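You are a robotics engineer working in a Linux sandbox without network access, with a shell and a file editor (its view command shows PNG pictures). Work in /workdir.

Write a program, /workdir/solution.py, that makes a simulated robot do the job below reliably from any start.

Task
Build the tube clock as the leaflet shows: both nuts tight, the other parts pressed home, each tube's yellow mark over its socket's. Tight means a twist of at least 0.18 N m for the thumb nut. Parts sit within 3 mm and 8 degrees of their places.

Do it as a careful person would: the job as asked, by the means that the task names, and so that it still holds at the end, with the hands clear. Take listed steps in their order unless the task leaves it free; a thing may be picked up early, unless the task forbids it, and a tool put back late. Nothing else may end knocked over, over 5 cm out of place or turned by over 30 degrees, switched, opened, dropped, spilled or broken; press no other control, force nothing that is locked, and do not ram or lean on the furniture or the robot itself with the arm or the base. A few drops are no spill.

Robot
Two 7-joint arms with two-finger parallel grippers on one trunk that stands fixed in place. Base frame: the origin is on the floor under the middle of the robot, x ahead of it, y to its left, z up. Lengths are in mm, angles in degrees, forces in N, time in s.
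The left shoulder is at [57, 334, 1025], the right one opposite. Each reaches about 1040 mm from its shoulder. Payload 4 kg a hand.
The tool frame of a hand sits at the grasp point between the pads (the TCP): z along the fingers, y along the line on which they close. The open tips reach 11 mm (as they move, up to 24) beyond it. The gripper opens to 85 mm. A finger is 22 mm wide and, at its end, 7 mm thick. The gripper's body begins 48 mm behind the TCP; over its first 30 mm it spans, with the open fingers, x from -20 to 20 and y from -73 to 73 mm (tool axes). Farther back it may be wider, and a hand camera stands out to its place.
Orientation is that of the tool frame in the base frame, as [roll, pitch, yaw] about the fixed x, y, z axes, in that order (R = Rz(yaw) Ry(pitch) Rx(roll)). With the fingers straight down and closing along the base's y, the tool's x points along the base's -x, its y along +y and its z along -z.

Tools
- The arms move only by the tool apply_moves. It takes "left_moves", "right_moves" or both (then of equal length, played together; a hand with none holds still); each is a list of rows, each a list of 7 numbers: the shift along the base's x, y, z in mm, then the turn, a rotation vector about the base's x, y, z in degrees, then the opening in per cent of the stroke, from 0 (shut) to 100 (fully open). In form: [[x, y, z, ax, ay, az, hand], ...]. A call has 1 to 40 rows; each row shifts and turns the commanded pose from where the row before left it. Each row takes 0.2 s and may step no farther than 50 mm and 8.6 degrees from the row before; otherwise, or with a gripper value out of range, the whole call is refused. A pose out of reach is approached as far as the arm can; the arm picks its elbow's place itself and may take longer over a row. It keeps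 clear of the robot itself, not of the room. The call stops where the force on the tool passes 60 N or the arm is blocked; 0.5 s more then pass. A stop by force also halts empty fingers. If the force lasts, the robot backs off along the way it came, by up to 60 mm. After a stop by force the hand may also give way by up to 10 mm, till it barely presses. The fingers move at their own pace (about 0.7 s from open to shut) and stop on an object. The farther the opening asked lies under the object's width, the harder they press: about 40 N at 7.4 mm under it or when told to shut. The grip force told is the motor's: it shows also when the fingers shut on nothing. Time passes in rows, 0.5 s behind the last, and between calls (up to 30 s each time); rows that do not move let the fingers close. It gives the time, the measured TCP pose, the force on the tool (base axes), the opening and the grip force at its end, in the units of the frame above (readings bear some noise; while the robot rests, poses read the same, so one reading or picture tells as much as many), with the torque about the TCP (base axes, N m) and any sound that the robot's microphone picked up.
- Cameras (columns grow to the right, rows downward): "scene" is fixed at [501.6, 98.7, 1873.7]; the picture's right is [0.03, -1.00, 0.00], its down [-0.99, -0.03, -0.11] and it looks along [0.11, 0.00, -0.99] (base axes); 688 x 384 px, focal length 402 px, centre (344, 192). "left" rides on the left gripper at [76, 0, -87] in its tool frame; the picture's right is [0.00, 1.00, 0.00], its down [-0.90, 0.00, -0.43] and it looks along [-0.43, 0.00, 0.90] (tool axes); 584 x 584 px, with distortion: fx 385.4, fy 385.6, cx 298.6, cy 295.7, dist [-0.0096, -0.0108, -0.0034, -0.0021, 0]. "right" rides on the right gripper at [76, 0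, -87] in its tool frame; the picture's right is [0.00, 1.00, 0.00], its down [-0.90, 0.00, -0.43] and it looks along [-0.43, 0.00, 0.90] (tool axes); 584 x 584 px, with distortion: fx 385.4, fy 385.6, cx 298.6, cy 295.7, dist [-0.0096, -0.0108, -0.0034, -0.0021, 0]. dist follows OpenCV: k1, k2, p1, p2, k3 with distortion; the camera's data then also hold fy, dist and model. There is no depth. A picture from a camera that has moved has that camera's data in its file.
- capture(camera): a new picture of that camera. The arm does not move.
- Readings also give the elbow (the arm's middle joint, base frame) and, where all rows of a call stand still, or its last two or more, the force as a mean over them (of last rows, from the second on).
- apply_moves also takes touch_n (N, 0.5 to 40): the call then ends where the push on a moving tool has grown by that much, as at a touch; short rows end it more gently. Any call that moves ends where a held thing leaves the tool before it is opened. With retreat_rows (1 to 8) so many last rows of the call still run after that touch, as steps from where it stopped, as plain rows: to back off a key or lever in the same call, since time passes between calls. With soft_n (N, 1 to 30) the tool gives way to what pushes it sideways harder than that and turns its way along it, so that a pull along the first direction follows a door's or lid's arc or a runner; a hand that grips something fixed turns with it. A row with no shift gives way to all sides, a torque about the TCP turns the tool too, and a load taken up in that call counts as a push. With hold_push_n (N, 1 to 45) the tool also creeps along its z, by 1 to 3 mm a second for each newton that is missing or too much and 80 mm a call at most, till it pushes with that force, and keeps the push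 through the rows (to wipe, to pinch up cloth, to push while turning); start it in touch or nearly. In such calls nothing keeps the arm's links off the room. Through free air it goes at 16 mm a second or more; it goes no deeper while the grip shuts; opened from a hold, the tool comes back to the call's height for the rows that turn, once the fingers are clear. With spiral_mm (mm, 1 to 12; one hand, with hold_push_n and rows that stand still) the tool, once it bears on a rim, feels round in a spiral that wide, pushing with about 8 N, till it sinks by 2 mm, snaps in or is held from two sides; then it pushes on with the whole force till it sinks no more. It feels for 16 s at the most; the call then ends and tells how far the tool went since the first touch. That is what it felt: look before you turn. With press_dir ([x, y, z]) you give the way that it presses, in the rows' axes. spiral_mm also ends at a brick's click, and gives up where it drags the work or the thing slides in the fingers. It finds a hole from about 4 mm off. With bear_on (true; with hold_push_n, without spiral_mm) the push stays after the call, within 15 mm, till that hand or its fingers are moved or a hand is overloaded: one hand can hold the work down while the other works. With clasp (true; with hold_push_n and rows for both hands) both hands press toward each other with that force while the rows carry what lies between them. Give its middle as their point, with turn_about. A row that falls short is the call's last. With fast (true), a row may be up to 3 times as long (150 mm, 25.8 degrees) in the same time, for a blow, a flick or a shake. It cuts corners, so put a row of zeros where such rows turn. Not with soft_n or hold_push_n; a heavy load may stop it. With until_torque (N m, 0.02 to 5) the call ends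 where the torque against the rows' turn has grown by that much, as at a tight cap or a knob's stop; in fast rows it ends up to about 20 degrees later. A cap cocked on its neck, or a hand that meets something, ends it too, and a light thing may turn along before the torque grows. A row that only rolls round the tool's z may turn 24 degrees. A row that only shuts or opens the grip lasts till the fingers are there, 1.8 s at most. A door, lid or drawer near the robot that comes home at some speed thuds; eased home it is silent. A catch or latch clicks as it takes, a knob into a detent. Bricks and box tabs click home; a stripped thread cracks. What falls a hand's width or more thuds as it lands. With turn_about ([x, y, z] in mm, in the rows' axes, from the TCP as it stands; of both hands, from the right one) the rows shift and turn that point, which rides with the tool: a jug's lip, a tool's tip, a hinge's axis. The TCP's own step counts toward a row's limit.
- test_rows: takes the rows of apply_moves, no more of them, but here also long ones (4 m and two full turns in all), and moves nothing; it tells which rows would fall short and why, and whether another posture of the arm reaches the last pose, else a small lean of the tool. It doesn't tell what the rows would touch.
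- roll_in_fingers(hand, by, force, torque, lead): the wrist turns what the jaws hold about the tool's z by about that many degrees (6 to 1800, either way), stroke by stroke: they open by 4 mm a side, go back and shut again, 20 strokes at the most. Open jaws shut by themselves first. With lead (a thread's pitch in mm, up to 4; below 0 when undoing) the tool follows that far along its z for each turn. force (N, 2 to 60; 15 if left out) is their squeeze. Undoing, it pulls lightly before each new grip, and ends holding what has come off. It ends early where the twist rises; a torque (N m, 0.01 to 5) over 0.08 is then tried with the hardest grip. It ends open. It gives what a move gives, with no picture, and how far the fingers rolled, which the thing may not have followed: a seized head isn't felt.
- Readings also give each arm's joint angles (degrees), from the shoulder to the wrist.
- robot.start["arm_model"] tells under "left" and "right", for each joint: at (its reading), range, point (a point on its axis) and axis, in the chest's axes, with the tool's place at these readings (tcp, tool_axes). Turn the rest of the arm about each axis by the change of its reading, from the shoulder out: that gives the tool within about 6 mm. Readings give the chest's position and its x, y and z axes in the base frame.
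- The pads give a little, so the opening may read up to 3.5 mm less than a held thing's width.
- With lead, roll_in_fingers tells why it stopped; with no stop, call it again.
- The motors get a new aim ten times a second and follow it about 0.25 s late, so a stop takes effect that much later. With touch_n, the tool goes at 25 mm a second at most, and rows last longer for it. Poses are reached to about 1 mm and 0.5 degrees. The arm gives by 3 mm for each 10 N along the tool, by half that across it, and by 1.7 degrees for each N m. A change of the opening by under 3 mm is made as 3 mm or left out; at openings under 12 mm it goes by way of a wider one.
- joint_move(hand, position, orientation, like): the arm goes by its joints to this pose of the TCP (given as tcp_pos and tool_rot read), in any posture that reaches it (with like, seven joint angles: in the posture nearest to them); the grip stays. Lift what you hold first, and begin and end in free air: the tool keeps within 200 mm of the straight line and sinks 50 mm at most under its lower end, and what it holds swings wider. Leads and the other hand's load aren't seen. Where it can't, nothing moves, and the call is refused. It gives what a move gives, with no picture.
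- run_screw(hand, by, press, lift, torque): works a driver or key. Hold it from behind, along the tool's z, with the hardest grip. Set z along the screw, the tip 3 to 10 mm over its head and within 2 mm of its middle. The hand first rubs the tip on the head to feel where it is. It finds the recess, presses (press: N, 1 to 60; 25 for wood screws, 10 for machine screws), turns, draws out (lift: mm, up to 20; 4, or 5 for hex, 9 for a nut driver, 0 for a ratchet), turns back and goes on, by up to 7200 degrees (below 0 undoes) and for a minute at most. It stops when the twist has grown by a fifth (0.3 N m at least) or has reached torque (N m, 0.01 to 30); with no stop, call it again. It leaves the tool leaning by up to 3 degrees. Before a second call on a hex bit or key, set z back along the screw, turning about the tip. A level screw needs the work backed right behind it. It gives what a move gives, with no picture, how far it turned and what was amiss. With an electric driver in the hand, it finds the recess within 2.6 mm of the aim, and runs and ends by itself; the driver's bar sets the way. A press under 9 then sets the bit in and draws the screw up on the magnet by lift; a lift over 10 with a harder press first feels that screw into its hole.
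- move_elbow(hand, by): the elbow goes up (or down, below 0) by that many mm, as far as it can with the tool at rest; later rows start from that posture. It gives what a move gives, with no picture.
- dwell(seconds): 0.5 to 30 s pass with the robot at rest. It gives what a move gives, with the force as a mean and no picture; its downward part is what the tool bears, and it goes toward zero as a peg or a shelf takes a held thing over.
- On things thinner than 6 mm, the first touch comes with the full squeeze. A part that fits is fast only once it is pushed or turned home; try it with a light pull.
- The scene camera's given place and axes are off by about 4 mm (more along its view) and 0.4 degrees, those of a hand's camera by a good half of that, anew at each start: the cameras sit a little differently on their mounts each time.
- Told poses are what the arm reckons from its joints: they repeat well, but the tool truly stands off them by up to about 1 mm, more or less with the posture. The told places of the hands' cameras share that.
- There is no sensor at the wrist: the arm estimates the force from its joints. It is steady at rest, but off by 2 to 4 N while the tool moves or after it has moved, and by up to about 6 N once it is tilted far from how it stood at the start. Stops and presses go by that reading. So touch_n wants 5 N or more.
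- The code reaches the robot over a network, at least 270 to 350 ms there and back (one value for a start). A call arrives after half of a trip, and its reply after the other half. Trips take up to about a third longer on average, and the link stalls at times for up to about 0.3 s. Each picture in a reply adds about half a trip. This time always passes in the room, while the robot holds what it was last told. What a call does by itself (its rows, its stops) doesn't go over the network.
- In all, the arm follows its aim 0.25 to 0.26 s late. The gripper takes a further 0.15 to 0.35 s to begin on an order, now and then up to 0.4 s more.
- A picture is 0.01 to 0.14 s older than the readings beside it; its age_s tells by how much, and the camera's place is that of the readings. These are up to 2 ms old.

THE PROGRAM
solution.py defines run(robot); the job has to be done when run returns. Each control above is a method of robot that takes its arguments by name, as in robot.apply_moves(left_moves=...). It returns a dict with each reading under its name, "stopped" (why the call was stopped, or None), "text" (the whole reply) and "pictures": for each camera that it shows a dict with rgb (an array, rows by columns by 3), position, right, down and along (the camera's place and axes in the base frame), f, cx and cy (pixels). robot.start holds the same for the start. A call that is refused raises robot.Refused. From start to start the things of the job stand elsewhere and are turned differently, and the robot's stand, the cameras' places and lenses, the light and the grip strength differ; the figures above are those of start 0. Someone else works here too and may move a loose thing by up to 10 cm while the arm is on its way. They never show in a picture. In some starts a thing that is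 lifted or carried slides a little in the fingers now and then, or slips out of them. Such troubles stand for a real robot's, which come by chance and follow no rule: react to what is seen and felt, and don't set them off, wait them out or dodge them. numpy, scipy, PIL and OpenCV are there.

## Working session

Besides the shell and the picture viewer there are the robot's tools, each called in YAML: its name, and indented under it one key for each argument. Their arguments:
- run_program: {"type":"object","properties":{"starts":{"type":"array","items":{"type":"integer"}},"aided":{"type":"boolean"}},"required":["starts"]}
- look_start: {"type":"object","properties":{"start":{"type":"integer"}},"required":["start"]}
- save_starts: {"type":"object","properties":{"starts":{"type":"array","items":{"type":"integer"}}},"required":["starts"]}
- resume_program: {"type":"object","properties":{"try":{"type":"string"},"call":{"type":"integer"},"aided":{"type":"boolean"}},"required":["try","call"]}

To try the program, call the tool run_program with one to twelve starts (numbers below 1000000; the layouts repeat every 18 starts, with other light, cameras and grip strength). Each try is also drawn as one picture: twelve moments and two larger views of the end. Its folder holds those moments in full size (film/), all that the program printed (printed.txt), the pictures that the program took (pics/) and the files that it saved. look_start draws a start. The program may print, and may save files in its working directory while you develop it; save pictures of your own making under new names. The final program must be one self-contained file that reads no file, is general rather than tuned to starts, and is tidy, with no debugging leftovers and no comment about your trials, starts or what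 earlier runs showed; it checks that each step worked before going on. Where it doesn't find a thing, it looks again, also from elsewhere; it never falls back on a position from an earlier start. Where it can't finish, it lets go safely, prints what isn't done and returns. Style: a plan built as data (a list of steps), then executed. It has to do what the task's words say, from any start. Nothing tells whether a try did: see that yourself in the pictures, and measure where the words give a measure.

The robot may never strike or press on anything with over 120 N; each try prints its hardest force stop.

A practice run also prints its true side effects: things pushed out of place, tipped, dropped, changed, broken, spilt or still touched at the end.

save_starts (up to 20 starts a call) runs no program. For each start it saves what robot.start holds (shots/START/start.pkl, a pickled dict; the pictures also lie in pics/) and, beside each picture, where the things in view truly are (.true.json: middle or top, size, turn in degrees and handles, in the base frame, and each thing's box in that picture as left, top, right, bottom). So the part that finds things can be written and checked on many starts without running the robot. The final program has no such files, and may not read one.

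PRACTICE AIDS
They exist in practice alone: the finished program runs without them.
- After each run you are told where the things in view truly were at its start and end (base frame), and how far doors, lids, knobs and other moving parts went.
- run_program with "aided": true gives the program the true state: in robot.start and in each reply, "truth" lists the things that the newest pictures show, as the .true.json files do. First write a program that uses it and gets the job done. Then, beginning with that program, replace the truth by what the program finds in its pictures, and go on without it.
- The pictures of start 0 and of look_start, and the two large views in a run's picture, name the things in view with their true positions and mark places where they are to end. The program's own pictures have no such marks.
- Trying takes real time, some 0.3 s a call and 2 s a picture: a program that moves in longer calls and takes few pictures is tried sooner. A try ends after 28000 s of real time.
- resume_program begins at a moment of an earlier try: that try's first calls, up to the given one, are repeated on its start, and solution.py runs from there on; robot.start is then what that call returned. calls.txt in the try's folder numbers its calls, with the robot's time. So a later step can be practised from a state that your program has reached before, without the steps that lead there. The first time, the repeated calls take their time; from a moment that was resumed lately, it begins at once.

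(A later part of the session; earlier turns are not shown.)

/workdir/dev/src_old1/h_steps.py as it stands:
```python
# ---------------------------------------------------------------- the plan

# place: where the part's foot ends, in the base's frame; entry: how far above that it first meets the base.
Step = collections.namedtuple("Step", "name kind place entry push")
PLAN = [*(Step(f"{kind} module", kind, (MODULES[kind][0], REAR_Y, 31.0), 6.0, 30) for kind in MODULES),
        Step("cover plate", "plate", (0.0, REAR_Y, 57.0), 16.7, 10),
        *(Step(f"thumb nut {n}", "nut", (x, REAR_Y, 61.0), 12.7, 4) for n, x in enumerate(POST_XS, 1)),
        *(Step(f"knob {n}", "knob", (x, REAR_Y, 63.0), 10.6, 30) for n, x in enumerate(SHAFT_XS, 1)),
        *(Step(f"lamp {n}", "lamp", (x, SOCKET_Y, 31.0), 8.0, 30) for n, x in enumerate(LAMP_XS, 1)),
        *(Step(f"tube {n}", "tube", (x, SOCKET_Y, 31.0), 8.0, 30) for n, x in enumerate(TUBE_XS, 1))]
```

```bash
cd /workdir; cat dev/src/j_job.py
```

```text
# ---------------------------------------------------------------- doing the job

HOVER, DOWN, NUT_TORQUE, ATTEMPTS = 45.0, [0, 0, -1], 0.3, 9
SURVEY = {"right": (-60, -230, -400), "left": (70, 230, 390, 550)}


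def raised(T, level):
    return shift(z=max(level - T[2, 3], 0)) @ T


class Job:
    def __init__(self, robot):
        self.world, self.arms, self.fast = World(), [Arm(robot, "left"), Arm(robot, "right")], set()
        for arm, partner in zip(self.arms, self.arms[::-1]):
            arm.partner = partner

    # ------------------------------------------------------------ getting about

    def outline(self, arm):
        """Points on the hand and on what it holds."""
        points = [*hand_points(round(max(arm.opening, arm.width)))]
        if arm.part:
            low, high = arm.part.shape.corners.min(0), arm.part.shape.corners.max(0)
            points.append(put(arm.grasp, skin((low + high) / 2, (high - low) / 2, 15)))
        return np.vstack(points)

    def path(self, arm, goal):
        """Poses up, across and down to the goal, no higher than they must be; and whether they keep off the other hand."""
        def apart(poses):
            return hands_apart(arm.partner.pose, arm.partner.width, np.array(poses), max(arm.opening, arm.width)).min()
        step, points, least = 28 if arm.part else ROW_MM, self.outline(arm), min(apart([arm.pose, goal]), 30) - 4
        room, poses = self.world.room() if self.world.base else None, None
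        for level in np.arange(min(arm.pose[2, 3], goal[2, 3]), 1100, 15).tolist() + [1100]:
            start = arm.within_reach(raised(arm.pose, level))
            across = [arm.within_reach(T) for T in (start, *arm.wound(start, raised(goal, level), step))]
            if level == 1100 or room is None or room.headroom(np.array(across), points, 22).min() > 12:
                up = between(arm.pose, start, 20) if not small(gap(arm.pose, start), 1, 1) else []
                down = between(across[-1], goal, 20) if not small(gap(across[-1], goal), 0.1, 0.1) else []
                poses = up + across[0 if up else 1:] + (across[-1:] + down if down else [])
                if apart(poses) > least:
                    return poses, True
        return poses, False

    def travel(self, arm, goal):
        """Takes the hand to the goal; by the joints, high over the bench, if its posture doesn't let it go straight."""
        poses, _ = self.path(arm, goal)
        arrived = arm.follow(poses)
        self.check_hold(arm)
        if arrived:
            return
        if arm.stopped:
            raise Trouble(f"the {arm.name} arm was stopped on its way: {arm.stopped}")
        level = max(max(T[2, 3] for T in poses), 980)
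        arm.go(arm.within_reach(raised(arm.pose, level)))
        self.swing(arm, arm.within_reach(raised(goal, level)))
        arrived = arm.go(goal, 20)
        self.check_hold(arm)
        if not arrived:
            raise Trouble(f"the {arm.name} arm can't get there")

    def swing(self, arm, goal):
        """Goes by the joints to the goal, in the arm's usual posture."""
        arm.command("joint_move", position=goal[:3, 3].tolist(), like=arm.posture(goal)[0].tolist(),
                    orientation=Rotation.from_matrix(goal[:3, :3]).as_euler("xyz", degrees=True).tolist())

    def park(self, arm):
        place = shift(420, arm.side * 480, 1060) @ downward()
        if not small(gap(arm.pose, place), 20, 20):
            self.travel(arm, place)
        if np.abs(arm.posture(place)[0] - arm.joints).max() > 130:
            self.swing(arm, place)

    def clear_over(self, arm, T):
        """The pose, raised until the hand is well clear of all things, and within reach."""
        lack = 8 - self.world.room().headroom(T[None], self.outline(arm), 8)[0]
        return arm.within_reach(shift(z=max(lack, 0)) @ T)

    def gripping(self, arm, width):
        return width - 4.5 < arm.width < width + 3

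    def lose(self, kind, T, why):
        """Notes that a part has got away near this pose, to be looked for."""
        self.world.loose.append(Thing(kind, shift(z=MAT_Z - T[2, 3]) @ T, 0.0))
        raise Trouble(why)

    def check_hold(self, arm):
        if arm.part and not self.gripping(arm, arm.held):
            kind, arm.part = arm.part.kind, None
            self.lose(kind, arm.measured @ arm.grasp, f"the {kind} isn't in the {arm.name} hand as it should be")

    # ------------------------------------------------------------ looking

    def survey(self):
        """Looks over the whole bench with both hands."""
        views, tool = [], downward(0, 10)
        for arm in self.arms[::-1]:
            self.park(arm.partner)
            self.park(arm)
            arm.opening, pictures = 0 if arm.part else STROKE, []
            for x, y in [(580, y) for y in SURVEY[arm.name][::-1]] + [(770, y) for y in SURVEY[arm.name]]:
                self.travel(arm, shift(*(x, y, 1060) - (tool @ MOUNT)[:3, 3]) @ tool)
                pictures.append(arm.picture())
            if arm.mount is MOUNT:
                arm.calibrate(pictures)
            views += [arm.view(picture) for picture in pictures]
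        taken = collections.Counter(part.kind for part in (*self.world.seated, *(arm.part for arm in self.arms)) if part)
        self.world.take_stock(views, {kind: count - taken[kind] for kind, count in COUNTS.items()})

    def seek(self, thing, radius=135):
        """Looks from above for a thing; tells whether it was found within the radius of its last place."""
        place, views = middle(thing.kind, thing.pose), []
        arm = min(self.arms, key=lambda arm: (arm.part is not None, -arm.side * place[1]))
        self.park(arm.partner)
        arm.opening = STROKE
        for aside in (-45, 45):
            tool = downward(0, 20)
            eye = (max(place[0] - 20, 500), place[1] + aside, 1010 + 50 * (thing.kind == "base"))
            self.travel(arm, self.clear_over(arm, shift(*eye - (tool @ MOUNT)[:3, 3]) @ tool))
            views.append(arm.look())
        thing.pose, thing.sureness = self.world.locate(thing, views, radius)
        return thing.sureness > 0.55

    def see_grasp(self, arm, *views):
        """Measures how the part lies between the fingers, from the hand's own picture and maybe one by the other hand."""
        T, sureness = held_pose(arm.part.kind, views[0].tool @ arm.grasp, views[0].tool, views)
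        arm.grasp = inv(views[0].tool) @ T
        return sureness

    def see_base(self, arm, view):
        """Measures where the base stands."""
        base, offsets = self.world.base, lattice(*[np.arange(-6, 6.1, 0.75)] * 2, [0])
        screens = [(arm.part.shape, view.tool @ arm.grasp)] if arm.part else []
        T = shift(*base.pose[:2, 3], MAT_Z) @ turn("z", heading(base.pose))
        T[:3, 3] += offsets[(edge_sweep(base.shape, T, view, offsets) - 0.01 * (offsets ** 2).sum(1)).argmax()]
        T, met = fit_edges(base.shape, T, [view], firmness([3, 3, 0.1, 0.02, 0.02, 1]), (6, 4, 3, 2, 2), 1.0, screens)
        if met < 0.35:
            base.sureness = 0.0
            raise Trouble("the base isn't where it was")
        base.pose = T
        return met

    def post_watch(self, arm, step, T, tools):
        """Brings the other hand to where it sees the step's part at T; tells whether there is such a place."""
        watcher, world = arm.partner, self.world
        watcher.opening = STROKE
        base = world.assembly(step), world.base.pose
        for place in vantages(watcher, step.kind, T, tools, arm.held, base, world.room())[:6]:
            poses, clear = self.path(watcher, place)
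            if clear:
                watcher.follow(poses)
                return small(gap(watcher.measured, place), 30, 10)
        return False

    def views_of_seat(self, arm, step, T, watched):
        """The hand's picture of the step's part at T, and the watching hand's, which is set right by the base's edges."""
        base, views = self.world.base, [arm.look()]
        self.see_base(arm, views[0])
        hand = hand_hull(arm.width), arm.pose
        if watched:
            view = arm.partner.look()
            seen, met = fit_edges(base.shape, base.pose, [view], firmness([1.5] * 3 + [0.25] * 3), (7, 5, 3, 2, 2), 1.0,
                                  [hand, (SHAPES[step.kind], T)][:1 + bool(arm.part)])
            view.T = base.pose @ inv(seen) @ view.T
            for shape, pose in (hand, (self.world.assembly(step), base.pose)):
                view.screen(shape, pose, middle(step.kind, T))
            views += [view] if met > 0.3 else []
        return views

    # ------------------------------------------------------------ picking up

    def fetch(self, route):
        """Picks up a loose part of the route's kind; gives the arm that holds it."""
        world = self.world
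        ways = [(route.pick(thing.pose, world.room(thing)), thing) for thing in world.loose if thing.kind == route.kind]
        if not ways:
            raise Trouble(f"no {route.kind} is to be seen")
        pick, thing = min(ways, key=lambda way: min(way[0].cost, 99) + 20 * max(0.8 - way[1].sureness, 0))
        views = []
        for _ in range(7):
            if not pick.arm:
                pick, views = self.free(thing, route), []
            arm, width, last = pick.arm, route.holds.widths[pick.hold], pick
            self.park(arm.partner)
            arm.opening = min(width + 45, STROKE)
            aside = shift(*-40 * pick.tool[:3, 0] * (1, 1, 0) + 50 * UP) if not views else np.eye(4)
            self.travel(arm, self.clear_over(arm, aside @ shift(z=HOVER) @ pick.tool))
            views.append(arm.look())
            thing.pose, thing.sureness = world.locate(thing, views[-3:], 8)
            if thing.sureness < 0.55:
                world.bench.misled.append((thing.kind, middle(thing.kind, thing.pose)))
                thing.sureness = 0.0
                raise Trouble(f"the {route.kind} isn't where it was")
            pick = route.pick(thing.pose, world.room(thing), last.tool)
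            if len(views) > 1 and pick.arm is arm and small(gap(last.tool, pick.tool), 15, 20):
                return self.take(pick, thing, route.holds)
        raise Trouble(f"the {route.kind} can't be made out")

    def free(self, thing, route):
        """Looks closely at a part that seems hemmed in and pushes it into the open if it is; gives the way to pick it."""
        for _ in range(3):
            if not self.seek(thing):
                thing.sureness = 0.0
                raise Trouble(f"the {thing.kind} isn't where it was")
            room = self.world.room(thing)
            pick = route.pick(thing.pose, room)
            if pick.arm:
                return pick
            arm, start, end = shove(route, thing.pose, room, self.world.bench)
            self.park(arm.partner)
            arm.opening = 0
            self.travel(arm, self.clear_over(arm, shift(z=25) @ start))
            self.reach_down(arm, start, thing)
            arm.go(end, 5, touch_n=10)
            thing.pose = shift(*(arm.pose - start)[:2, 3]) @ thing.pose
            arm.go(shift(*4 * unit(start[:3, 3] - end[:3, 3])) @ arm.pose, 4)
            arm.go(self.clear_over(arm, shift(z=HOVER) @ arm.pose), 10)
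        raise Trouble(f"the {thing.kind} can't be freed")

    def reach_down(self, arm, tool, thing):
        """Lowers the fingers gently to the pose. If they meet something, it is noted for the next try."""
        if arm.go(tool, 5, touch_n=8):
            return
        if small(gap(arm.measured, tool), 3, 3):
            arm.go(shift(z=1.2) @ arm.pose, 2)
        elif not arm.go(tool, 3, touch_n=8) and not small(gap(arm.measured, tool), 3, 3):
            tips = Shape([box(8, about(side * (arm.width / 2 + 3.5), 2.5), (-1, 1), "black") for side in (-1, 1)])
            self.world.bumps.append((tips, arm.measured @ shift(z=tip_depth(arm.width))))
            arm.go(shift(z=30) @ arm.pose, 15)
            thing.sureness = 0.0
            raise Trouble(f"something is in the way of the fingers at the {thing.kind}")

    def take(self, pick, thing, holds):
        arm, world = pick.arm, self.world
        arm.opening = min(holds.widths[pick.hold] + pick.gape, STROKE)
        arm.go(self.clear_over(arm, shift(z=25) @ pick.tool), 15)
        self.reach_down(arm, pick.tool, thing)
        arm.grip(0)
        world.loose.remove(thing)
        if thing.kind == "plate":
            supports = world.bench.footprint([(thing.shape, thing.pose)], 0)
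            world.clutter[supports] = np.maximum(world.clutter[supports], thing.pose[2, 3])
        arm.part, arm.held, arm.flaw = thing, holds.widths[pick.hold], holds.flaws[pick.hold]
        arm.grasp = shift(z=gap(arm.measured, pick.tool)[:3] @ pick.tool[:3, 2]) @ inv(pick.tool) @ thing.pose
        if not self.gripping(arm, arm.held):
            arm.grip(arm.held + pick.gape)
            arm.go(self.clear_over(arm, shift(z=25) @ arm.pose), 8)
            arm.part = None
            self.lose(thing.kind, thing.pose, f"the fingers missed the {thing.kind}")
        arm.go(arm.within_reach(shift(z=30) @ arm.pose), 8)
        self.check_hold(arm)
        self.see_grasp(arm, arm.look())
        return arm

    def let_go(self, arm, gape):
        """Opens the fingers a little and lifts them off the part."""
        arm.part = None
        arm.grip(max(arm.held + gape, arm.width))
        arm.go(self.clear_over(arm, shift(z=25) @ arm.pose), 8)

    # ------------------------------------------------------------ changing the hold

    def hand_over(self, giver, route, hold):
        """Passes the part to the other hand, unless it turns out to lie otherwise than thought; gives the arm that has it."""
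        taker, part, planned = giver.partner, giver.part, giver.grasp
        tool, width = route.holds.tools[hold], route.holds.widths[hold]
        place = meeting(giver, part.kind, (inv(planned), tool), (giver.held, width), self.world.room())
        self.park(taker)
        self.travel(giver, place @ inv(planned))
        taker.opening = width + 40
        self.travel(taker, place @ tool @ shift(z=-110))
        taker.go(place @ tool @ shift(z=-50), 20)
        views = giver.look(), taker.look()
        self.check_hold(giver)
        self.see_grasp(giver, *views)
        goal = giver.pose @ giver.grasp @ tool
        fits = np.isfinite(route.passing(inv(giver.grasp), giver.held, [hold], 0.0)[0])
        if not fits or not small(gap(place @ tool, goal), 25, 35):
            taker.go(taker.pose @ shift(z=-60), 20)
            return giver
        taker.opening = width + GAPE
        taker.go(goal @ shift(z=-30), 10)
        taker.go(goal, 5, touch_n=8)
        if small(gap(taker.measured, goal), 2.5, 3):
            taker.grip(0)
        if taker.opening or not self.gripping(taker, width):
            taker.grip(width + GAPE)
            taker.go(taker.pose @ shift(z=-110), 15)
            self.check_hold(giver)
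            raise Trouble(f"the hands can't pass the {part.kind}")
        taker.part, taker.held, taker.flaw, taker.grasp = part, width, route.holds.flaws[hold], inv(tool)
        giver.part = None
        giver.grip(giver.held + GAPE)
        giver.go(giver.pose @ shift(z=-55), 12)
        self.check_hold(taker)
        self.see_grasp(taker, taker.look(), giver.look())
        giver.go(giver.pose @ shift(z=-30), 15)
        self.park(giver)
        return taker

    def lay_down(self, arm, way, route=None):
        """Lays the part in this attitude on a free spot of the mat, where it can be taken in a better hold."""
        world, part = self.world, arm.part
        room, grid = world.room(), world.bench.grid[::12, ::12].reshape(-1, 2)
        free = ndimage.distance_transform_edt(np.abs(room.maps["all"] - MAT_Z) < 2, CELL)[::12, ::12].ravel()
        way = shift(*-middle(part.kind, way)[:2]) @ way
        far = np.linalg.norm(grid - (arm.pose[:2, 3] + (580, arm.side * 150)) / 2, axis=1) / 200 + np.maximum(60 - free, 0) / 8
        spots = best(np.where(free > min(part.shape.radius, 40) + 10, far, np.inf), 30)
        poses = np.array([shift(*grid[k], MAT_Z) @ turn("z", yaw) @ way for k in spots for yaw in ALL_ROUND]).reshape(-1, 4, 4)
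        tools = shift(z=2) @ poses @ inv(arm.grasp)
        cost = np.repeat(far[spots], len(ALL_ROUND)) + np.abs(arm.posture(tools)[0][:, 6] - arm.joints[6]) / 900
        cost += reach_cost(arm, room, tools, np.full(len(poses), arm.held), GAPE, 60)
        some = best(cost, 8)
        if not len(some):
            raise Trouble(f"there is no place to lay the {part.kind} down")
        spot = poses[min(some, key=lambda k: cost[k] + (route.pick(poses[k], room).cost if route else 0))]
        self.park(arm.partner)
        self.travel(arm, shift(z=15) @ spot @ inv(arm.grasp))
        self.see_grasp(arm, arm.look())
        arm.go(shift(z=6) @ spot @ inv(arm.grasp), 6)
        arm.go(shift(z=-4) @ spot @ inv(arm.grasp), 1.5, touch_n=5)
        self.check_hold(arm)
        self.let_go(arm, RELEASE + 3)
        world.loose.append(Thing(part.kind, spot))

    # ------------------------------------------------------------ seating

    def height(self, arm, step):
        """How far the held part is above its seat."""
        return (inv(self.world.seat(step)) @ arm.measured @ arm.grasp)[2, 3]

    def enter(self, arm, step, spin):
        """Brings the part by sight into the mouth of its seat; tells whether the other hand is watching."""
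        def part(height):
            return self.world.seat(step) @ shift(z=step.entry + height) @ spin

        def tool(height):
            return part(height) @ inv(arm.grasp)
        planned, stops = tool(0), [10, 4]
        self.park(arm.partner)
        self.travel(arm, self.clear_over(arm, tool(20)))
        watched = self.post_watch(arm, step, part(6), [tool(6), tool(-step.entry), arm.pose])
        for _ in range(3):
            for stop in stops + [4, 4]:
                views = self.views_of_seat(arm, step, arm.pose @ arm.grasp, watched)
                self.check_hold(arm)
                self.see_grasp(arm, *views)
                if not small(gap(planned, tool(0)), 14, 9):
                    raise Trouble(f"the {step.kind} has shifted in the fingers")
                if small(gap(arm.pose, tool(4)), 2, 1.5):
                    break
                arm.go(tool(stop), 6, touch_n=10)
                self.check_hold(arm)
            over, arm.snapped, stops = tool(2), False, [4]
            arm.follow(between(arm.pose, over, 1.5) + between(over, tool(-step.entry - 4), 1), touch_n=7)
            print("touch", gap(self.world.seat(step) @ spin, arm.measured @ arm.grasp).round(1))
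            if self.height(arm, step) > step.catch + 2 and not arm.snapped:
                arm.stay(2, hold_push_n=10, press_dir=DOWN, spiral_mm=2)
                print("spiral", gap(self.world.seat(step) @ spin, arm.measured @ arm.grasp).round(1))
            self.check_hold(arm)
            if self.height(arm, step) < step.catch + min((step.entry - step.catch) / 2, 3.5) or arm.snapped:
                return watched
            arm.go(shift(z=step.entry + 14 - self.height(arm, step)) @ arm.pose, 3)
        raise Trouble(f"the {step.kind} doesn't go in")

    def press(self, arm, step):
        """Pushes the held part until it snaps home; tells whether it did."""
        if not arm.snapped:
            arm.stay(4, hold_push_n=32, press_dir=DOWN)
            print("pushed", self.height(arm, step).round(1))
        return arm.snapped

    def press_on_top(self, arm, step):
        """Pushes a part home on its top with the shut fingers; tells whether it snapped or was down already."""
        world, arm.opening, arm.snapped = self.world, 0, False
        corners = SHAPES[step.kind].corners
        top = put(world.seat(step), (0, 0, corners[:, 2].max() + tip_depth(0)))
        tools = np.array([shift(*top) @ downward(yaw, lean) for yaw in ALL_ROUND for lean in (0, 7, -7, 14, -14)])
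        cost = reach_cost(arm, world.room(step=step), tools, np.zeros(len(tools)), 0, 20)
        tool = tools[(cost + np.linalg.norm(tools[:, :3, :3] - arm.pose[:3, :3], axis=(1, 2))).argmin()]
        self.travel(arm, shift(z=step.entry + 6) @ tool)
        felt = not arm.go(shift(z=-4) @ tool, 1, touch_n=7)
        if felt:
            arm.stay(4, hold_push_n=38, press_dir=DOWN)
        down = felt and arm.measured[2, 3] < tool[2, 3] + 0.5
        arm.go(shift(z=25) @ arm.pose, 8)
        arm.grip(40)
        return arm.snapped or down

    def lay(self, arm, step):
        """Beds the plate on its posts, and draws the base nearer by it if a nut would be out of reach."""
        arm.stay(3, hold_push_n=8, press_dir=DOWN)
        if self.height(arm, step) > 2:
            arm.go(shift(z=step.entry + 10) @ arm.pose, 3)
            raise Trouble("the plate doesn't lie on its posts")
        nuts = np.array([self.world.seat(step) @ shift(z=35) @ downward() for step in PLAN if step.fit == "screw"])
        spare = np.max([arm.posture(nuts)[1] for arm in self.arms], 0).min()
        if spare < 12:
            start = arm.measured
            arm.go(shift(-min(20 - spare, 35), 0, 2) @ start, 2)
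            self.world.base.pose[:2, 3] += (arm.measured - start)[:2, 3]
        return True

    def screw(self, arm, step):
        """Runs the nut down its stud and tightens it; tells whether it is tight. A nut that binds early is taken off again."""
        start = self.height(arm, step)
        for _ in range(7):
            arm.command("roll_in_fingers", by=1800, lead=1.0, torque=NUT_TORQUE, force=20)
            print("rolled", self.height(arm, step).round(1))
            if "twist" in (arm.stopped or ""):
                break
        else:
            return False
        if start - self.height(arm, step) < 2.5:
            arm.command("roll_in_fingers", by=-1440, lead=-1.0, force=40)
            arm.grip(0)
            arm.go(shift(z=step.entry + 10) @ arm.pose, 3, touch_n=15)
            self.check_hold(arm)
            raise Trouble("the nut binds before it is down")
        return True

    def confirm(self, arm, step, watched):
        """Checks by sight that the step's part sits in its place. If it doesn't, it counts as loose again."""
        world = self.world
        T = world.seat(step) @ world.seated[step]
        views = self.views_of_seat(arm, step, T, watched)
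        T, screens = world.seat(step) @ world.seated[step], [(world.assembly(step), world.base.pose)]
        seen, _ = fit_edges(SHAPES[step.kind], T, views, firmness([1, 1, 1.5, 1, 1, 1]), (5, 4, 3, 2, 2), 0.7, screens)
        sureness = merit(step.kind, seen, views, 0.3, screens)
        print("confirm", gap(T, seen).round(1), round(sureness, 2), [round(merit(step.kind, seen, [v], 0.3, screens), 2) for v in views], spun(seen, views)[1] if step.kind == "tube" else "", step in self.fast)
        if sureness < 0.2 or not small(gap(T, seen), 3, 8):
            self.unseat(step, f"the {step.kind} isn't in its place")

    def unseat(self, step, why):
        T = self.world.seat(step) @ self.world.seated.pop(step)
        self.fast.discard(step)
        self.world.rebuild()
        self.world.loose.append(Thing(step.kind, T, 0.0))
        raise Trouble(why)

    def bring(self, step):
        """Gets a part of the step's kind into a hold from which it can be seated; gives the arm and the part's turn."""
        def planned():
            return Route(self.arms, step.kind, self.world.seat(step), self.world.room(step=step), detours)
        detours = 0
        route = planned()
        for _ in range(8):
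            arm = next((arm for arm in self.arms if arm.part), None) or self.fetch(route)
            move, detail = route.next_move(arm, inv(arm.grasp), arm.held, arm.flaw)
            if move == "seat":
                return arm, detail
            if move == "pass":
                self.hand_over(arm, route, detail)
            else:
                detours += detail[2, 2] < 0.9
                route = planned()
                self.lay_down(arm, detail, route)
        raise Trouble(f"no hold was found in which to seat the {step.kind}")

    def install(self, step):
        """Seats a part of the step's kind, makes it fast and checks it."""
        world = self.world
        if step in world.seated:
            arm, watched = min(self.arms, key=lambda arm: arm.strain(world.seat(step) @ shift(z=90) @ downward())), False
            arm.opening = STROKE
            self.travel(arm, self.clear_over(arm, world.seat(step) @ shift(z=70) @ downward(heading(arm.pose))))
        else:
            arm, spin = self.bring(step)
            watched = self.enter(arm, step, spin)
            if getattr(self, step.fit)(arm, step):
                self.fast.add(step)
            world.seated[step] = spin
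            world.rebuild()
            self.let_go(arm, RELEASE)
        self.confirm(arm, step, watched)
        if step not in self.fast:
            self.park(arm.partner)
            if step.fit != "press" or not self.press_on_top(arm, step):
                self.unseat(step, f"the {step.kind} isn't fast")
            self.fast.add(step)
            self.confirm(arm, step, False)
        self.park(arm.partner)

    def recover(self, step):
        """Takes the empty hands out of the way and finds again what has got away."""
        for arm in (arm for arm in self.arms if not arm.part):
            arm.go(self.clear_over(arm, shift(z=10) @ arm.pose), 10)
            arm.opening = STROKE
        for arm in sorted(self.arms, key=lambda arm: -tilt(arm.pose)):
            if not arm.part:
                self.park(arm)
        world = self.world
        lost = [thing for thing in (world.base, *world.loose) if not thing.sureness]
        at_hand = step in world.seated or any(thing and thing.kind == step.kind for thing in (*world.loose, *(arm.part for arm in self.arms)))
        if not at_hand or not all(self.seek(thing) for thing in lost):
            self.survey()

    def carry_out(self, step):
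        """Does a step of the plan, trying again after each trouble."""
        troubled = False
        for _ in range(ATTEMPTS):
            try:
                if not self.world.base:
                    self.survey()
                elif troubled:
                    self.recover(step)
                return self.install(step)
            except Trouble as trouble:
                print(f"{step.name}: {trouble}")
                troubled = True
        raise Trouble(f"the {step.name} couldn't be fitted")

    def finish(self):
        """Lays down what a hand still holds and takes both hands clear."""
        for arm in sorted(self.arms, key=lambda arm: arm.part is not None):
            if arm.part:
                ways = resting(arm.part.kind)
                self.lay_down(arm, ways[laying(ways, inv(arm.grasp)[None], np.array([arm.held]), -3).argmin()])
            self.park(arm)
```

```bash
cd /workdir; cat dev/src/h_plan.py dev/src/h_steps.py
```

```text
# ---------------------------------------------------------------- room for the hand

GAPE, RELEASE, GAPE_PRICES = 16.0, 7.0, {16.0: 0.0, 10.0: 0.4, 6.0: 1.4}


def hand_boxes(width):
    """The middles and half sizes of boxes that enclose the hand at this opening; the first six are the fingers."""
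    tip, y = tip_depth(width), width / 2
    one_side = np.array([[(-11, y, tip - 38), (11, y + 7, tip)], [(-6.5, y + 7, tip - 42), (6.5, y + 13.3, tip - 6.5)],
                         [(-14, y + 1, tip - 58), (14, y + 15, tip - 39)], [(-14, y + 15, tip - 58), (14, y + 34, tip - 44)],
                         [(-20, 5, -90), (20, 58 + 0.19 * width, tip - 57)]])
    rest = [[(-20, -20, -100), (20, 20, -47)], [(-38, -42, -150), (38, 42, -97)], [(36, -14, -124), (99, 14, -84)],
            [(-58, -17, -125), (-30, 17, -86)], [(0, -48, -184), (84, 48, -132)], [(-46, -46, -350), (46, 46, -150)]]
    boxes = np.vstack([np.stack([one_side, one_side * (1, -1, 1)], 1).reshape(-1, 2, 3), rest])
    return boxes.mean(1), np.abs(boxes[:, 1] - boxes[:, 0]) / 2


def skin(middle, half, spacing):
    """Points all over a box."""
    points = lattice(*(np.linspace(-1, 1, int(np.ceil(2 * h / spacing)) + 1) for h in half))
    return middle + half * points[np.abs(points).max(1) == 1]


@functools.lru_cache(None)
def hand_points(width):
    """Points on the fingers, and on the rest of the hand."""
    boxes = list(zip(*hand_boxes(width)))
    return np.vstack([skin(*b, 4.5) for b in boxes[:4]] + [skin(*b, 7) for b in boxes[4:6]]), \
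        np.vstack([skin(*b, 15 if b[0][2] > -130 else 25) for b in boxes[6:]])


def hand_hull(width):
    """The boxes that enclose the hand, as a shape."""
    return Shape([box(*zip(middle - half, middle + half), "black", False) for middle, half in zip(*hand_boxes(width))])


def hands_apart(first, first_width, seconds, second_width):
    """The least gap between a hand at one pose and a hand at each of several others."""
    (a, half_a), (b, half_b) = hand_boxes(first_width), hand_boxes(second_width)
    relative = inv(first) @ seconds
    R, p = relative[:, :3, :3], relative[:, :3, 3]
    b_in_a, a_in_b = R @ b.T + p[..., None], R.transpose(0, 2, 1) @ (a.T - p[..., None])
    wide_b, wide_a = np.abs(R) @ half_b.T, np.abs(R).transpose(0, 2, 1) @ half_a.T
    gaps = np.full((len(seconds), len(a), len(b)), -np.inf)
    for k in range(3):
        np.maximum(gaps, np.abs(b_in_a[:, k, None] - a[:, k, None]) - wide_b[:, k, None] - half_a[:, k, None], out=gaps)
        np.maximum(gaps, np.abs(a_in_b[:, k, :, None] - b[:, k]) - wide_a[:, k, :, None] - half_b[:, k], out=gaps)
    gaps[:, 6:] -= 4
    gaps[:, :, 6:] -= 4
    return gaps.reshape(len(seconds), -1).min(1)


class Room:
    """The free space over the bench, from the heights of the known things and the likely heights of the rest."""

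    def __init__(self, known, clutter):
        self.maps, self.widened = {"known": known, "all": np.maximum(known, clutter)}, {}

    def headroom(self, poses, points, margin, which="all"):
        """For each pose, how far its points stay above all that lies within the margin of them."""
        if (margin, which) not in self.widened:
            disc = np.hypot(*np.mgrid[-15:16, -15:16]) * CELL <= margin
            self.widened[margin, which] = cv2.dilate(self.maps[which].astype(np.float32), disc.astype(np.uint8))
        onto_map = np.diag([1 / CELL, 1 / CELL, 1, 1]) @ shift(*-BENCH[:, 0]) @ poses
        points = np.c_[points, np.ones(len(points))].T.astype(np.float32)
        row, column, z = onto_map[:, :3].transpose(1, 0, 2).astype(np.float32) @ points
        return (z - cv2.remap(self.widened[margin, which], column, row, cv2.INTER_NEAREST, borderValue=0)).min(1)

    def crowding(self, poses, shut, opened):
        """What speaks against a hand that opens and shuts at these poses: 0 with ample room, inf if it would hit."""
        (fingers, body), tips = hand_points(round(min(opened, STROKE))), hand_points(round(shut))[0]
        fingers = np.vstack([fingers, tips[tips[:, 2] > 5]])
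        cost = np.zeros(len(poses))
        for which, points, margin, height, price in (
                ("known", fingers, 0, -1, np.inf), ("known", body, 3, 2, np.inf),
                ("known", fingers, 2, 0.8, 1), ("known", body, 7, 4, 3),
                ("all", fingers, 2, 0.8, 8), ("all", body, 7, 4, 5), ("all", fingers, 4.5, 0.8, 0.8),
                ("all", fingers, 9, 0.8, 0.3), ("all", body, 16, 12, 0.6)):
            left = np.flatnonzero(np.isfinite(cost))
            if len(left):
                cost[left[self.headroom(poses[left], points, margin, which) < height]] += price
        return cost


# ---------------------------------------------------------------- ways to hold a part

ROUND, STANDING = ("nut", "knob", "lamp"), (*MODULES, "nut", "knob")
ALL_ROUND = range(0, 360, 15)
LEANS = (*ALL_ROUND, -22.5, -7.5, 7.5, 22.5)


def grips(kind):
    """Where pads can hold a kind: turns about its z, width, half length and z span of the faces, aims and bites."""
    if kind in MODULES:
        _, length, width, _ = MODULES[kind]
        return [(turns, 2 * across, along, (0, 10), [5, 8], np.arange(-2.5, 8))
                for turns, across, along in (((0, 180), width, length), ((90, 270), length, width))]
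    return {"plate": [((0, 180), 48, 30, (0, 4), [2], (4, 6, 8, 10))],
            "nut": [(ALL_ROUND, 25.6, 0, (5, 15), [10], (0, 2, 4, 6, 7.5))],
            "knob": [(ALL_ROUND, 21, 0, (0, 15.5), [8], (-1.5, -0.7, 0.5, 2.5, 4, 5.5, 8))],
            "lamp": [(ALL_ROUND, 11.2, 0, (8, 50), [24, 32, 40], (3.5, 10))],
            "tube": [(ALL_ROUND, 20.2, 0, (8, 19), [9, 13.5, 18], (3.5, 6, 8)),
                     (ALL_ROUND, 18, 0, (19, 59), [34, 41, 48], (3.5, 6, 8, 12)),
                     ((0, 180), 6, 5, (1, 8), [-5, -7], (3, 6)), ((90, 270), 11, 3, (1, 8), [-5, -7], (3, 6))]}[kind]


def grip_flaw(kind, tool, width, half, span):
    """What speaks against a hold whose pads close along the part's y: little of the faces held, or off centre."""
    def on_pad(xs, zs):
        faces = lattice(xs, [0], zs)
        x, _, z = put(inv(tool), faces).T
        return faces, np.minimum(11 - np.abs(x), 18.75 - np.abs(z - tip_depth(width) + 18.75))
    on_peg = kind == "tube" and span[0] < 8
    if kind == "tube" and width < 20 and on_pad((-10, 0, 10) if on_peg else [0], np.arange(8, 19.1))[1].max() > -1.9:
        return np.inf
    faces, inside = on_pad(np.arange(-half, half + 0.1), np.arange(span[0] + 0.5, span[1]))
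    held = np.clip(inside / (2 if half else 5), 0, 1)
    enough = held.sum() / (np.diff(span)[0] * min(15, 2 * half) if half else min(0.75 * np.diff(span)[0], 18))
    if enough < 0.3:
        return np.inf
    return 3 * max(1 - enough, 0) + 0.12 * abs(held @ faces[:, 0] / held.sum()) + 1.5 * on_peg


class Holds:
    """The ways to hold a kind of part: the tool's poses in its frame, with the widths and what speaks against them."""

    def __init__(self, kind):
        hull, table = Solid(SHAPES[kind].corners, "", False), []
        for turns, width, half, span, aims, bites in grips(kind):
            fingers, body = hand_points(round(width))
            behind = np.vstack([fingers[fingers[:, 2] < tip_depth(width) - 40], body])
            for lean, aim, bite in itertools.product(LEANS, aims, bites):
                tool = shift(z=aim) @ turn("y", 180 + lean) @ shift(z=bite - tip_depth(width))
                flaw = grip_flaw(kind, tool, width, half, span)
                if np.isfinite(flaw) and hull.distance(put(tool, behind)).min() > 2:
                    table += [(turn("z", spin) @ tool, width, flaw, len(table)) for spin in turns]
        for bite, roll in itertools.product((4, 6), (-90, 90)) if kind == "tube" else ():
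            end_to_end = shift(z=35) @ turn("y", 90) @ turn("z", roll) @ shift(z=bite - tip_depth(70))
            table += [(turn("z", spin) @ end_to_end, 70, 3.0, len(table)) for spin in ALL_ROUND]
        self.tools, self.widths, self.flaws, self.families = map(np.array, zip(*table))


HOLDS = functools.lru_cache(None)(Holds)


def downward(yaw=0.0, lean=0.0):
    """The tool pointing down, with its camera towards the yaw and its fingers leaning that way."""
    return turn("z", yaw) @ turn("y", -lean) @ frame(np.diag([1.0, -1, -1]))


def tilt(poses):
    """How far the tool is from pointing straight down, in degrees."""
    return np.degrees(np.arccos(np.clip(-poses[..., 2, 2], -1, 1)))


def reach_cost(arm, room, poses, widths, gape, steepest):
    """What speaks against working at these poses with the fingers that much wider than the widths."""
    cost = np.where(tilt(poses) > steepest, np.inf, arm.strain(poses) + (tilt(poses) / 35) ** 2)
    for width in np.unique(widths):
        some = np.flatnonzero(np.isfinite(cost) & (widths == width))
        cost[some] += room.crowding(poses[some], width, width + gape)
    return cost


def levelled(kind, T):
    """The pose of a round part, turned a little about its axis so that one of its holds closes level."""
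    if kind not in (*ROUND, "tube") or abs(T[2, 2]) > 0.995:
        return T
    return T @ turn("z", (np.degrees(np.arctan2(T[2, 1], T[2, 0])) + 7.5) % 15 - 7.5)


def best(costs, count):
    order = np.argsort(costs)[:count]
    return order[np.isfinite(costs[order])]


def resting(kind):
    """The attitudes in which a part stays put on the mat, each with its lowest point at z = 0."""
    on_side = [turn("x", 90) @ turn("z", roll) for roll in range(45, 316, 15)]
    ways = {"plate": [np.eye(4)], "nut": [np.eye(4), turn("x", 180)], "knob": [np.eye(4), turn("x", 180)],
            "lamp": on_side, "tube": on_side}.get(kind) or [turn("x", roll) for roll in (0, 90, 180, 270)]
    return np.array([shift(z=-put(way, SHAPES[kind].corners)[:, 2].min()) @ way for way in ways])


def laying(ways, tools, widths, least):
    """For each hold and each resting attitude, what speaks against laying the part down that way."""
    ups = ways[:, 2, :3] @ tools[:, :3, :3]
    clear = tools[:, :3, 3] @ ways[:, 2, :3].T + ways[:, 2, 3]
    for width in np.unique(widths):
        middles, halves = map(np.vstack, zip(hand_boxes(width), hand_boxes(min(width + GAPE, STROKE))))
        some = widths == width
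        clear[some] += (ups[some] @ middles.T - np.abs(ups[some]) @ halves.T).min(-1)
    slant = np.degrees(np.arccos(np.clip(-ups[..., 2], -1, 1)))
    return np.where((clear > least) & (slant < 53), (slant / 45) ** 2, np.inf)


Pick = collections.namedtuple("Pick", "cost arm hold tool gape")


class Route:
    """The cheapest way for a part to its seat: straight there, from hand to hand, or laid down and taken anew."""

    HAND_OVER, SET_DOWN, DETOUR = 4.0, 4.5, 13.0

    def __init__(self, arms, kind, goal, room, detours=0):
        self.arms, self.kind, self.goal, self.room, self.holds = arms, kind, goal, room, HOLDS(kind)
        holds, seats, self.ways = self.holds, {}, resting(kind)
        for arm in arms:
            costs = self.seating(arm, goal @ holds.tools, holds.widths)
            if kind in ROUND:
                costs = np.array(ndimage.minimum(costs, holds.families, holds.families))
            seats[arm] = costs + holds.flaws ** 2
        lying = laying(self.ways, holds.tools, holds.widths, 0.8)
        self.anew = np.full(len(self.ways), np.inf if kind == "plate" else self.DETOUR * (1 + detours))
        if kind in STANDING:
            self.anew[0] = self.SET_DOWN + min((lying[:, 0] + holds.flaws + seats[arm]).min() for arm in arms)
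        self.onward = {arm: holds.flaws + np.minimum(seats[arm], (lying + self.anew).min(1)) for arm in arms}

    def seating(self, arm, poses, widths):
        cost = reach_cost(arm, self.room, poses, widths, RELEASE, 4 if self.kind == "nut" else 48)
        if self.kind == "tube":
            eyes = unit((poses[:, :3, :3] @ MOUNT[:3, 3] + poses[:, :3, 3] - self.goal[:3, 3]) @ self.goal[:3, :2])
            cost += np.clip(eyes[:, 1] + 0.55, 0, 0.7) + 3 * (widths > 19)
        return cost

    def seat_now(self, arm, tool, width):
        """The cost of seating the part from this hold, and its turn about its own z in the seat."""
        spins = np.array([turn("z", spin) for spin in (range(0, 360, 10) if self.kind in ROUND else [0])])
        costs = self.seating(arm, self.goal @ spins @ tool, np.full(len(spins), width))
        return costs.min(), spins[costs.argmin()]

    def passing(self, tool, width, some, least=1.5):
        """What speaks against passing the part from this hold to each of some holds of the table."""
        tools, widths = self.holds.tools[some], self.holds.widths[some]
        facing = -tools[:, :3, 2] @ tool[:3, 2]
        apart = np.where((facing > -0.35) & (widths < 60), 99.0, 0.0)
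        for other in np.unique(widths):
            for gape in (0, GAPE):
                left = np.flatnonzero((widths == other) & (apart > least))
                if len(left):
                    gaps = hands_apart(tool, min(width + gape, STROKE), tools[left], other + gape)
                    apart[left] = np.minimum(apart[left], gaps)
        cost = self.HAND_OVER + 0.3 * np.clip(8 - apart, 0, None) + 4 * np.clip(-facing, 0, None)
        return np.where(apart > least, cost, np.inf)

    def hand_over(self, arm, tool, width, twice=False, limit=np.inf):
        """The cost from here on if the other hand takes the part, and the hold in which it does."""
        holds, onward = self.holds, self.onward[arm.partner]
        useful = np.where(onward < min(limit - self.HAND_OVER, self.DETOUR), onward, np.inf)
        some = np.flatnonzero(holds.flaws < 0.6)[::11] if twice else best(useful, 400 if self.kind == "tube" else 1500)
        costs = self.passing(tool, width, some) + (holds.flaws[some] if twice else onward[some])
        if twice:
            some, costs = some[best(costs, 50)], costs[best(costs, 50)]
            for n, k in enumerate(some):
                costs[n] += self.hand_over(arm.partner, holds.tools[k], holds.widths[k], limit=limit - costs[n])[0]
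                limit = min(limit, costs[n])
        return (costs.min(), some[costs.argmin()]) if len(some) else (np.inf, None)

    def next_move(self, arm, tool, width, flaw):
        """What to do with a part in this hold, and the detail of it."""
        seating, spin = self.seat_now(arm, tool, width)
        lying = laying(self.ways, tool[None], np.array([width]), -1.0)[0] + self.anew
        moves = [(seating + flaw ** 2, "seat", spin), (lying.min(), "lay down", self.ways[lying.argmin()])]
        for twice in (False, True):
            cost, hold = self.hand_over(arm, tool, width, twice, min(move[0] for move in moves))
            moves.append((cost, "pass", hold))
        cost, move, detail = min(moves, key=lambda move: move[0])
        if np.isinf(cost):
            raise Trouble(f"there is no way to seat the {self.kind} from this hold")
        return move, detail

    def pick(self, T, room, favoured=None):
        """The best way to take the part from the pose T. A favoured tool pose is kept if it can be."""
        holds, poses, found = self.holds, levelled(self.kind, T) @ self.holds.tools, (np.inf, None, None)
        extra = 6 * np.abs(poses[:, 2, 1]) * (self.kind in (*ROUND, "tube"))
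        if favoured is not None:
            extra += 0.5 * np.linalg.norm(poses[:, :3, :3] - favoured[:3, :3], axis=(1, 2))
        gapes = {arm: np.array([reach_cost(arm, room, poses, holds.widths, gape, 62) + price
                                for gape, price in GAPE_PRICES.items()]) for arm in self.arms}
        costs = {arm: gapes[arm].min(0) + extra for arm in self.arms}
        for arm in self.arms:
            k = (costs[arm] + self.onward[arm]).argmin()
            found = min(found, (costs[arm][k] + self.onward[arm][k], arm, k), key=lambda way: way[0])
        for twice, count in ((False, 90), (True, 4)):
            for arm in self.arms:
                order = best(costs[arm] + holds.flaws, len(poses))
                if self.kind in ROUND:
                    order = order[np.sort(np.unique(holds.families[order], return_index=True)[1])]
                for k in order[:count]:
                    cost = costs[arm][k] + holds.flaws[k]
                    if cost + self.HAND_OVER * (1 + twice) < found[0]:
                        cost += self.hand_over(arm, holds.tools[k], holds.widths[k], twice, found[0] - cost)[0]
                        found = min(found, (cost, arm, k), key=lambda way: way[0])
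        cost, arm, k = found
        return Pick(cost, arm, k, poses[k], list(GAPE_PRICES)[gapes[arm][:, k].argmin()]) if arm else Pick(*found, None, 0)


def meeting(giver, kind, tools, widths, room):
    """Where the part is to be as it passes between these two holds: low down, and easy for both arms."""
    across = unit(tools[0][:3, 2] - tools[1][:3, 2])
    square = frame(axes_zy((0, -giver.side, 0), UP) @ axes_zy(across, (0.37, 0.53, 0.76)).T) @ shift(*-SHAPES[kind].centre)
    slants, places = lattice((-25, 0, 25), (-20, 0, 20), ALL_ROUND), lattice((570, 640), (-150, -50, 50), (870, 910, 960, 1020))
    turns = np.array([turn("z", a) @ turn("x", b) @ turn("y", c) @ square for a, b, c in slants])
    poses = (np.array([shift(*place) for place in places])[:, None] @ turns).reshape(-1, 4, 4)
    cost = np.add.outer(places[:, 2] / 150, np.abs(slants[:, :2]).sum(1) / 150).ravel()
    for arm, tool in zip((giver, giver.partner), tools):
        cost += arm.strain(poses @ tool, 2) + arm.strain(poses @ tool @ shift(z=-60), 2)
        cost += np.abs(arm.posture(poses @ tool)[0][:, 6] - arm.joints[6]) / 900
    for k in best(cost, 2000):
        if all(room.headroom((poses[k] @ tool @ shift(z=back))[None], np.vstack(hand_points(round(min(width + GAPE, STROKE)))), 24)[0] > 20
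               for tool, width in zip(tools, widths) for back in (0, -60)):
            return poses[k]
    raise Trouble("the hands can't meet")



def vantages(arm, kind, T, tools, width, base, room):
    """Poses, best first, from which a free hand sees a part at T while the other hand works at the poses 'tools'."""
    sights = lattice((190, 240), (18, 30, 44), ALL_ROUND)
    cameras = np.array([shift(*put(T, (0, 0, 15))) @ turn("z", yaw) @ turn("y", 90 + dip) @ shift(z=-far) for far, dip, yaw in sights])
    poses = (cameras[:, None] @ np.array([turn("z", roll) @ inv(MOUNT) for roll in range(0, 360, 30)])).reshape(-1, 4, 4)
    wrists = poses[:, :3, 3] - WRIST_TO_TCP * poses[:, :3, 2]
    aside = arm.side * (wrists[:, 1] - put(tools[0], (0, 0, -WRIST_TO_TCP))[1])
    cost = arm.strain(poses, 2) + np.abs(arm.posture(poses)[0][:, 6] - arm.joints[6]) / 400 + (tilt(poses) / 90) ** 2
    cost[(wrists[:, 0] < 230) | (aside < 130) | (tilt(poses) > 75)] = np.inf
    left = np.flatnonzero(np.isfinite(cost))
    if not len(left):
        return []
    apart = np.min([hands_apart(tool, width + RELEASE, poses[left], STROKE) for tool in tools], 0)
    cost[left[(apart < 28) | (room.headroom(poses[left], np.vstack(hand_points(STROKE)), 22) < 15)]] = np.inf
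    poses, cost = poses.reshape(len(sights), -1, 4, 4), cost.reshape(len(sights), -1)
    rolls, own = cost.argmin(1), unit(T[:3, 3] - (tools[0] @ MOUNT)[:3, 3])
    cost = cost.min(1) + sights[:, 0] / 200 + 1.5 * np.abs(cameras[:, :3, 2] @ own)
    cost += 6 * np.clip(0.85 - cameras[:, :3, 2] @ T[:3, 1], 0, 0.6) * (kind == "tube")
    some, screens = best(cost, 40), [(hand_hull(width), tools[0]), base]
    for k in some:
        eye = cameras[k, :3, 3]
        for shape, weight in ((SHAPES[kind], 3), (MARK, 3 * (kind == "tube"))):
            points = put(T, shape.outline(put(inv(T), eye), 2.0)[0])
            cost[k] += weight * hidden(points, eye, screens).mean()
    return [poses[k, rolls[k]] for k in some[np.argsort(cost[some])]]


def shove(route, T, room, bench):
    """A push by the shut fingers that frees a hemmed-in part: the arm, and the tool's poses at its start and end."""
    shape, runs, pushes = SHAPES[route.kind], np.arange(0, 150, 10), []
    body, centre = put(T, shape.corners), put(T, shape.centre)
    core = shape.centre + 0.7 * (shape.corners - shape.centre)
    for yaw in range(0, 360, 5):
        way, across = turn("z", yaw)[:3, :2].T
        if route.kind in ("tube", "lamp") and abs(way @ T[:3, 2]) < 0.9:
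            continue
        moves = np.array([shift(*run * way) for run in runs])
        level = bench.ground[bench.cells(centre + (runs[:, None] + 10) * way)] == bench.ground[bench.cells(centre)]
        free = np.cumprod(level & (room.headroom(shift(*12 * way) @ moves @ T, core, 0) > 0)) > 0
        rear = body[body @ way < (body @ way).min() + 4].mean(0)
        behind = (*(rear - 20 * way)[:2], body[:, 2].min() + 3 + tip_depth(0))
        for arm, aside, roll in itertools.product(route.arms, range(-8, 9, 2), (-90, 90)):
            start = shift(*behind + aside * across) @ downward(yaw + roll)
            costs = np.maximum.accumulate(reach_cost(arm, room, moves @ start, 0 * runs, 0, 10)) + abs(aside) / 5
            pushes += [(costs[k] + runs[k] / 50, arm, start, runs[k] * way) for k in range(3, len(runs), 2) if free[k]]
    found, tried = (np.inf, None), []
    for cost, arm, start, move in sorted(pushes, key=lambda push: push[0]):
        if cost < min(found[0] - 5, 12) and len(tried) < 14 and all(np.linalg.norm(move - other) > 15 for other in tried):
            tried.append(move)
            cost += route.pick(shift(*move - 12 * unit(move)) @ T, room).cost
            found = min(found, (cost, arm, start, shift(*move) @ start), key=lambda push: push[0])
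    if np.isinf(found[0]):
        raise Trouble(f"the {route.kind} lies where the fingers can't get at it")
    return found[1:]
# ---------------------------------------------------------------- the plan

# fit: how the part is fixed; place: where its foot ends, in the base's frame;
# entry: how far above that it meets the base if it is off centre; catch: how far above that if it is not.
Step = collections.namedtuple("Step", "name kind fit place entry catch")
PLAN = [*(Step(f"{kind} module", kind, "press", (MODULES[kind][0], REAR_Y, 32.2), 6.0, 1.8) for kind in MODULES),
        Step("cover plate", "plate", "lay", (0.0, REAR_Y, 58.3), 16.7, 0.0),
        *(Step(f"thumb nut {n}", "nut", "screw", (x, REAR_Y, 62.3), 12.7, 6.0) for n, x in enumerate(POST_XS, 1)),
        *(Step(f"knob {n}", "knob", "press", (x, REAR_Y, 64.2), 10.7, 2.5) for n, x in enumerate(SHAFT_XS, 1)),
        *(Step(f"lamp {n}", "lamp", "press", (x, SOCKET_Y, 32.2), 8.0, 2.0) for n, x in enumerate(LAMP_XS, 1)),
        *(Step(f"tube {n}", "tube", "press", (x, SOCKET_Y, 32.2), 8.0, 2.0) for n, x in enumerate(TUBE_XS, 1))]
```

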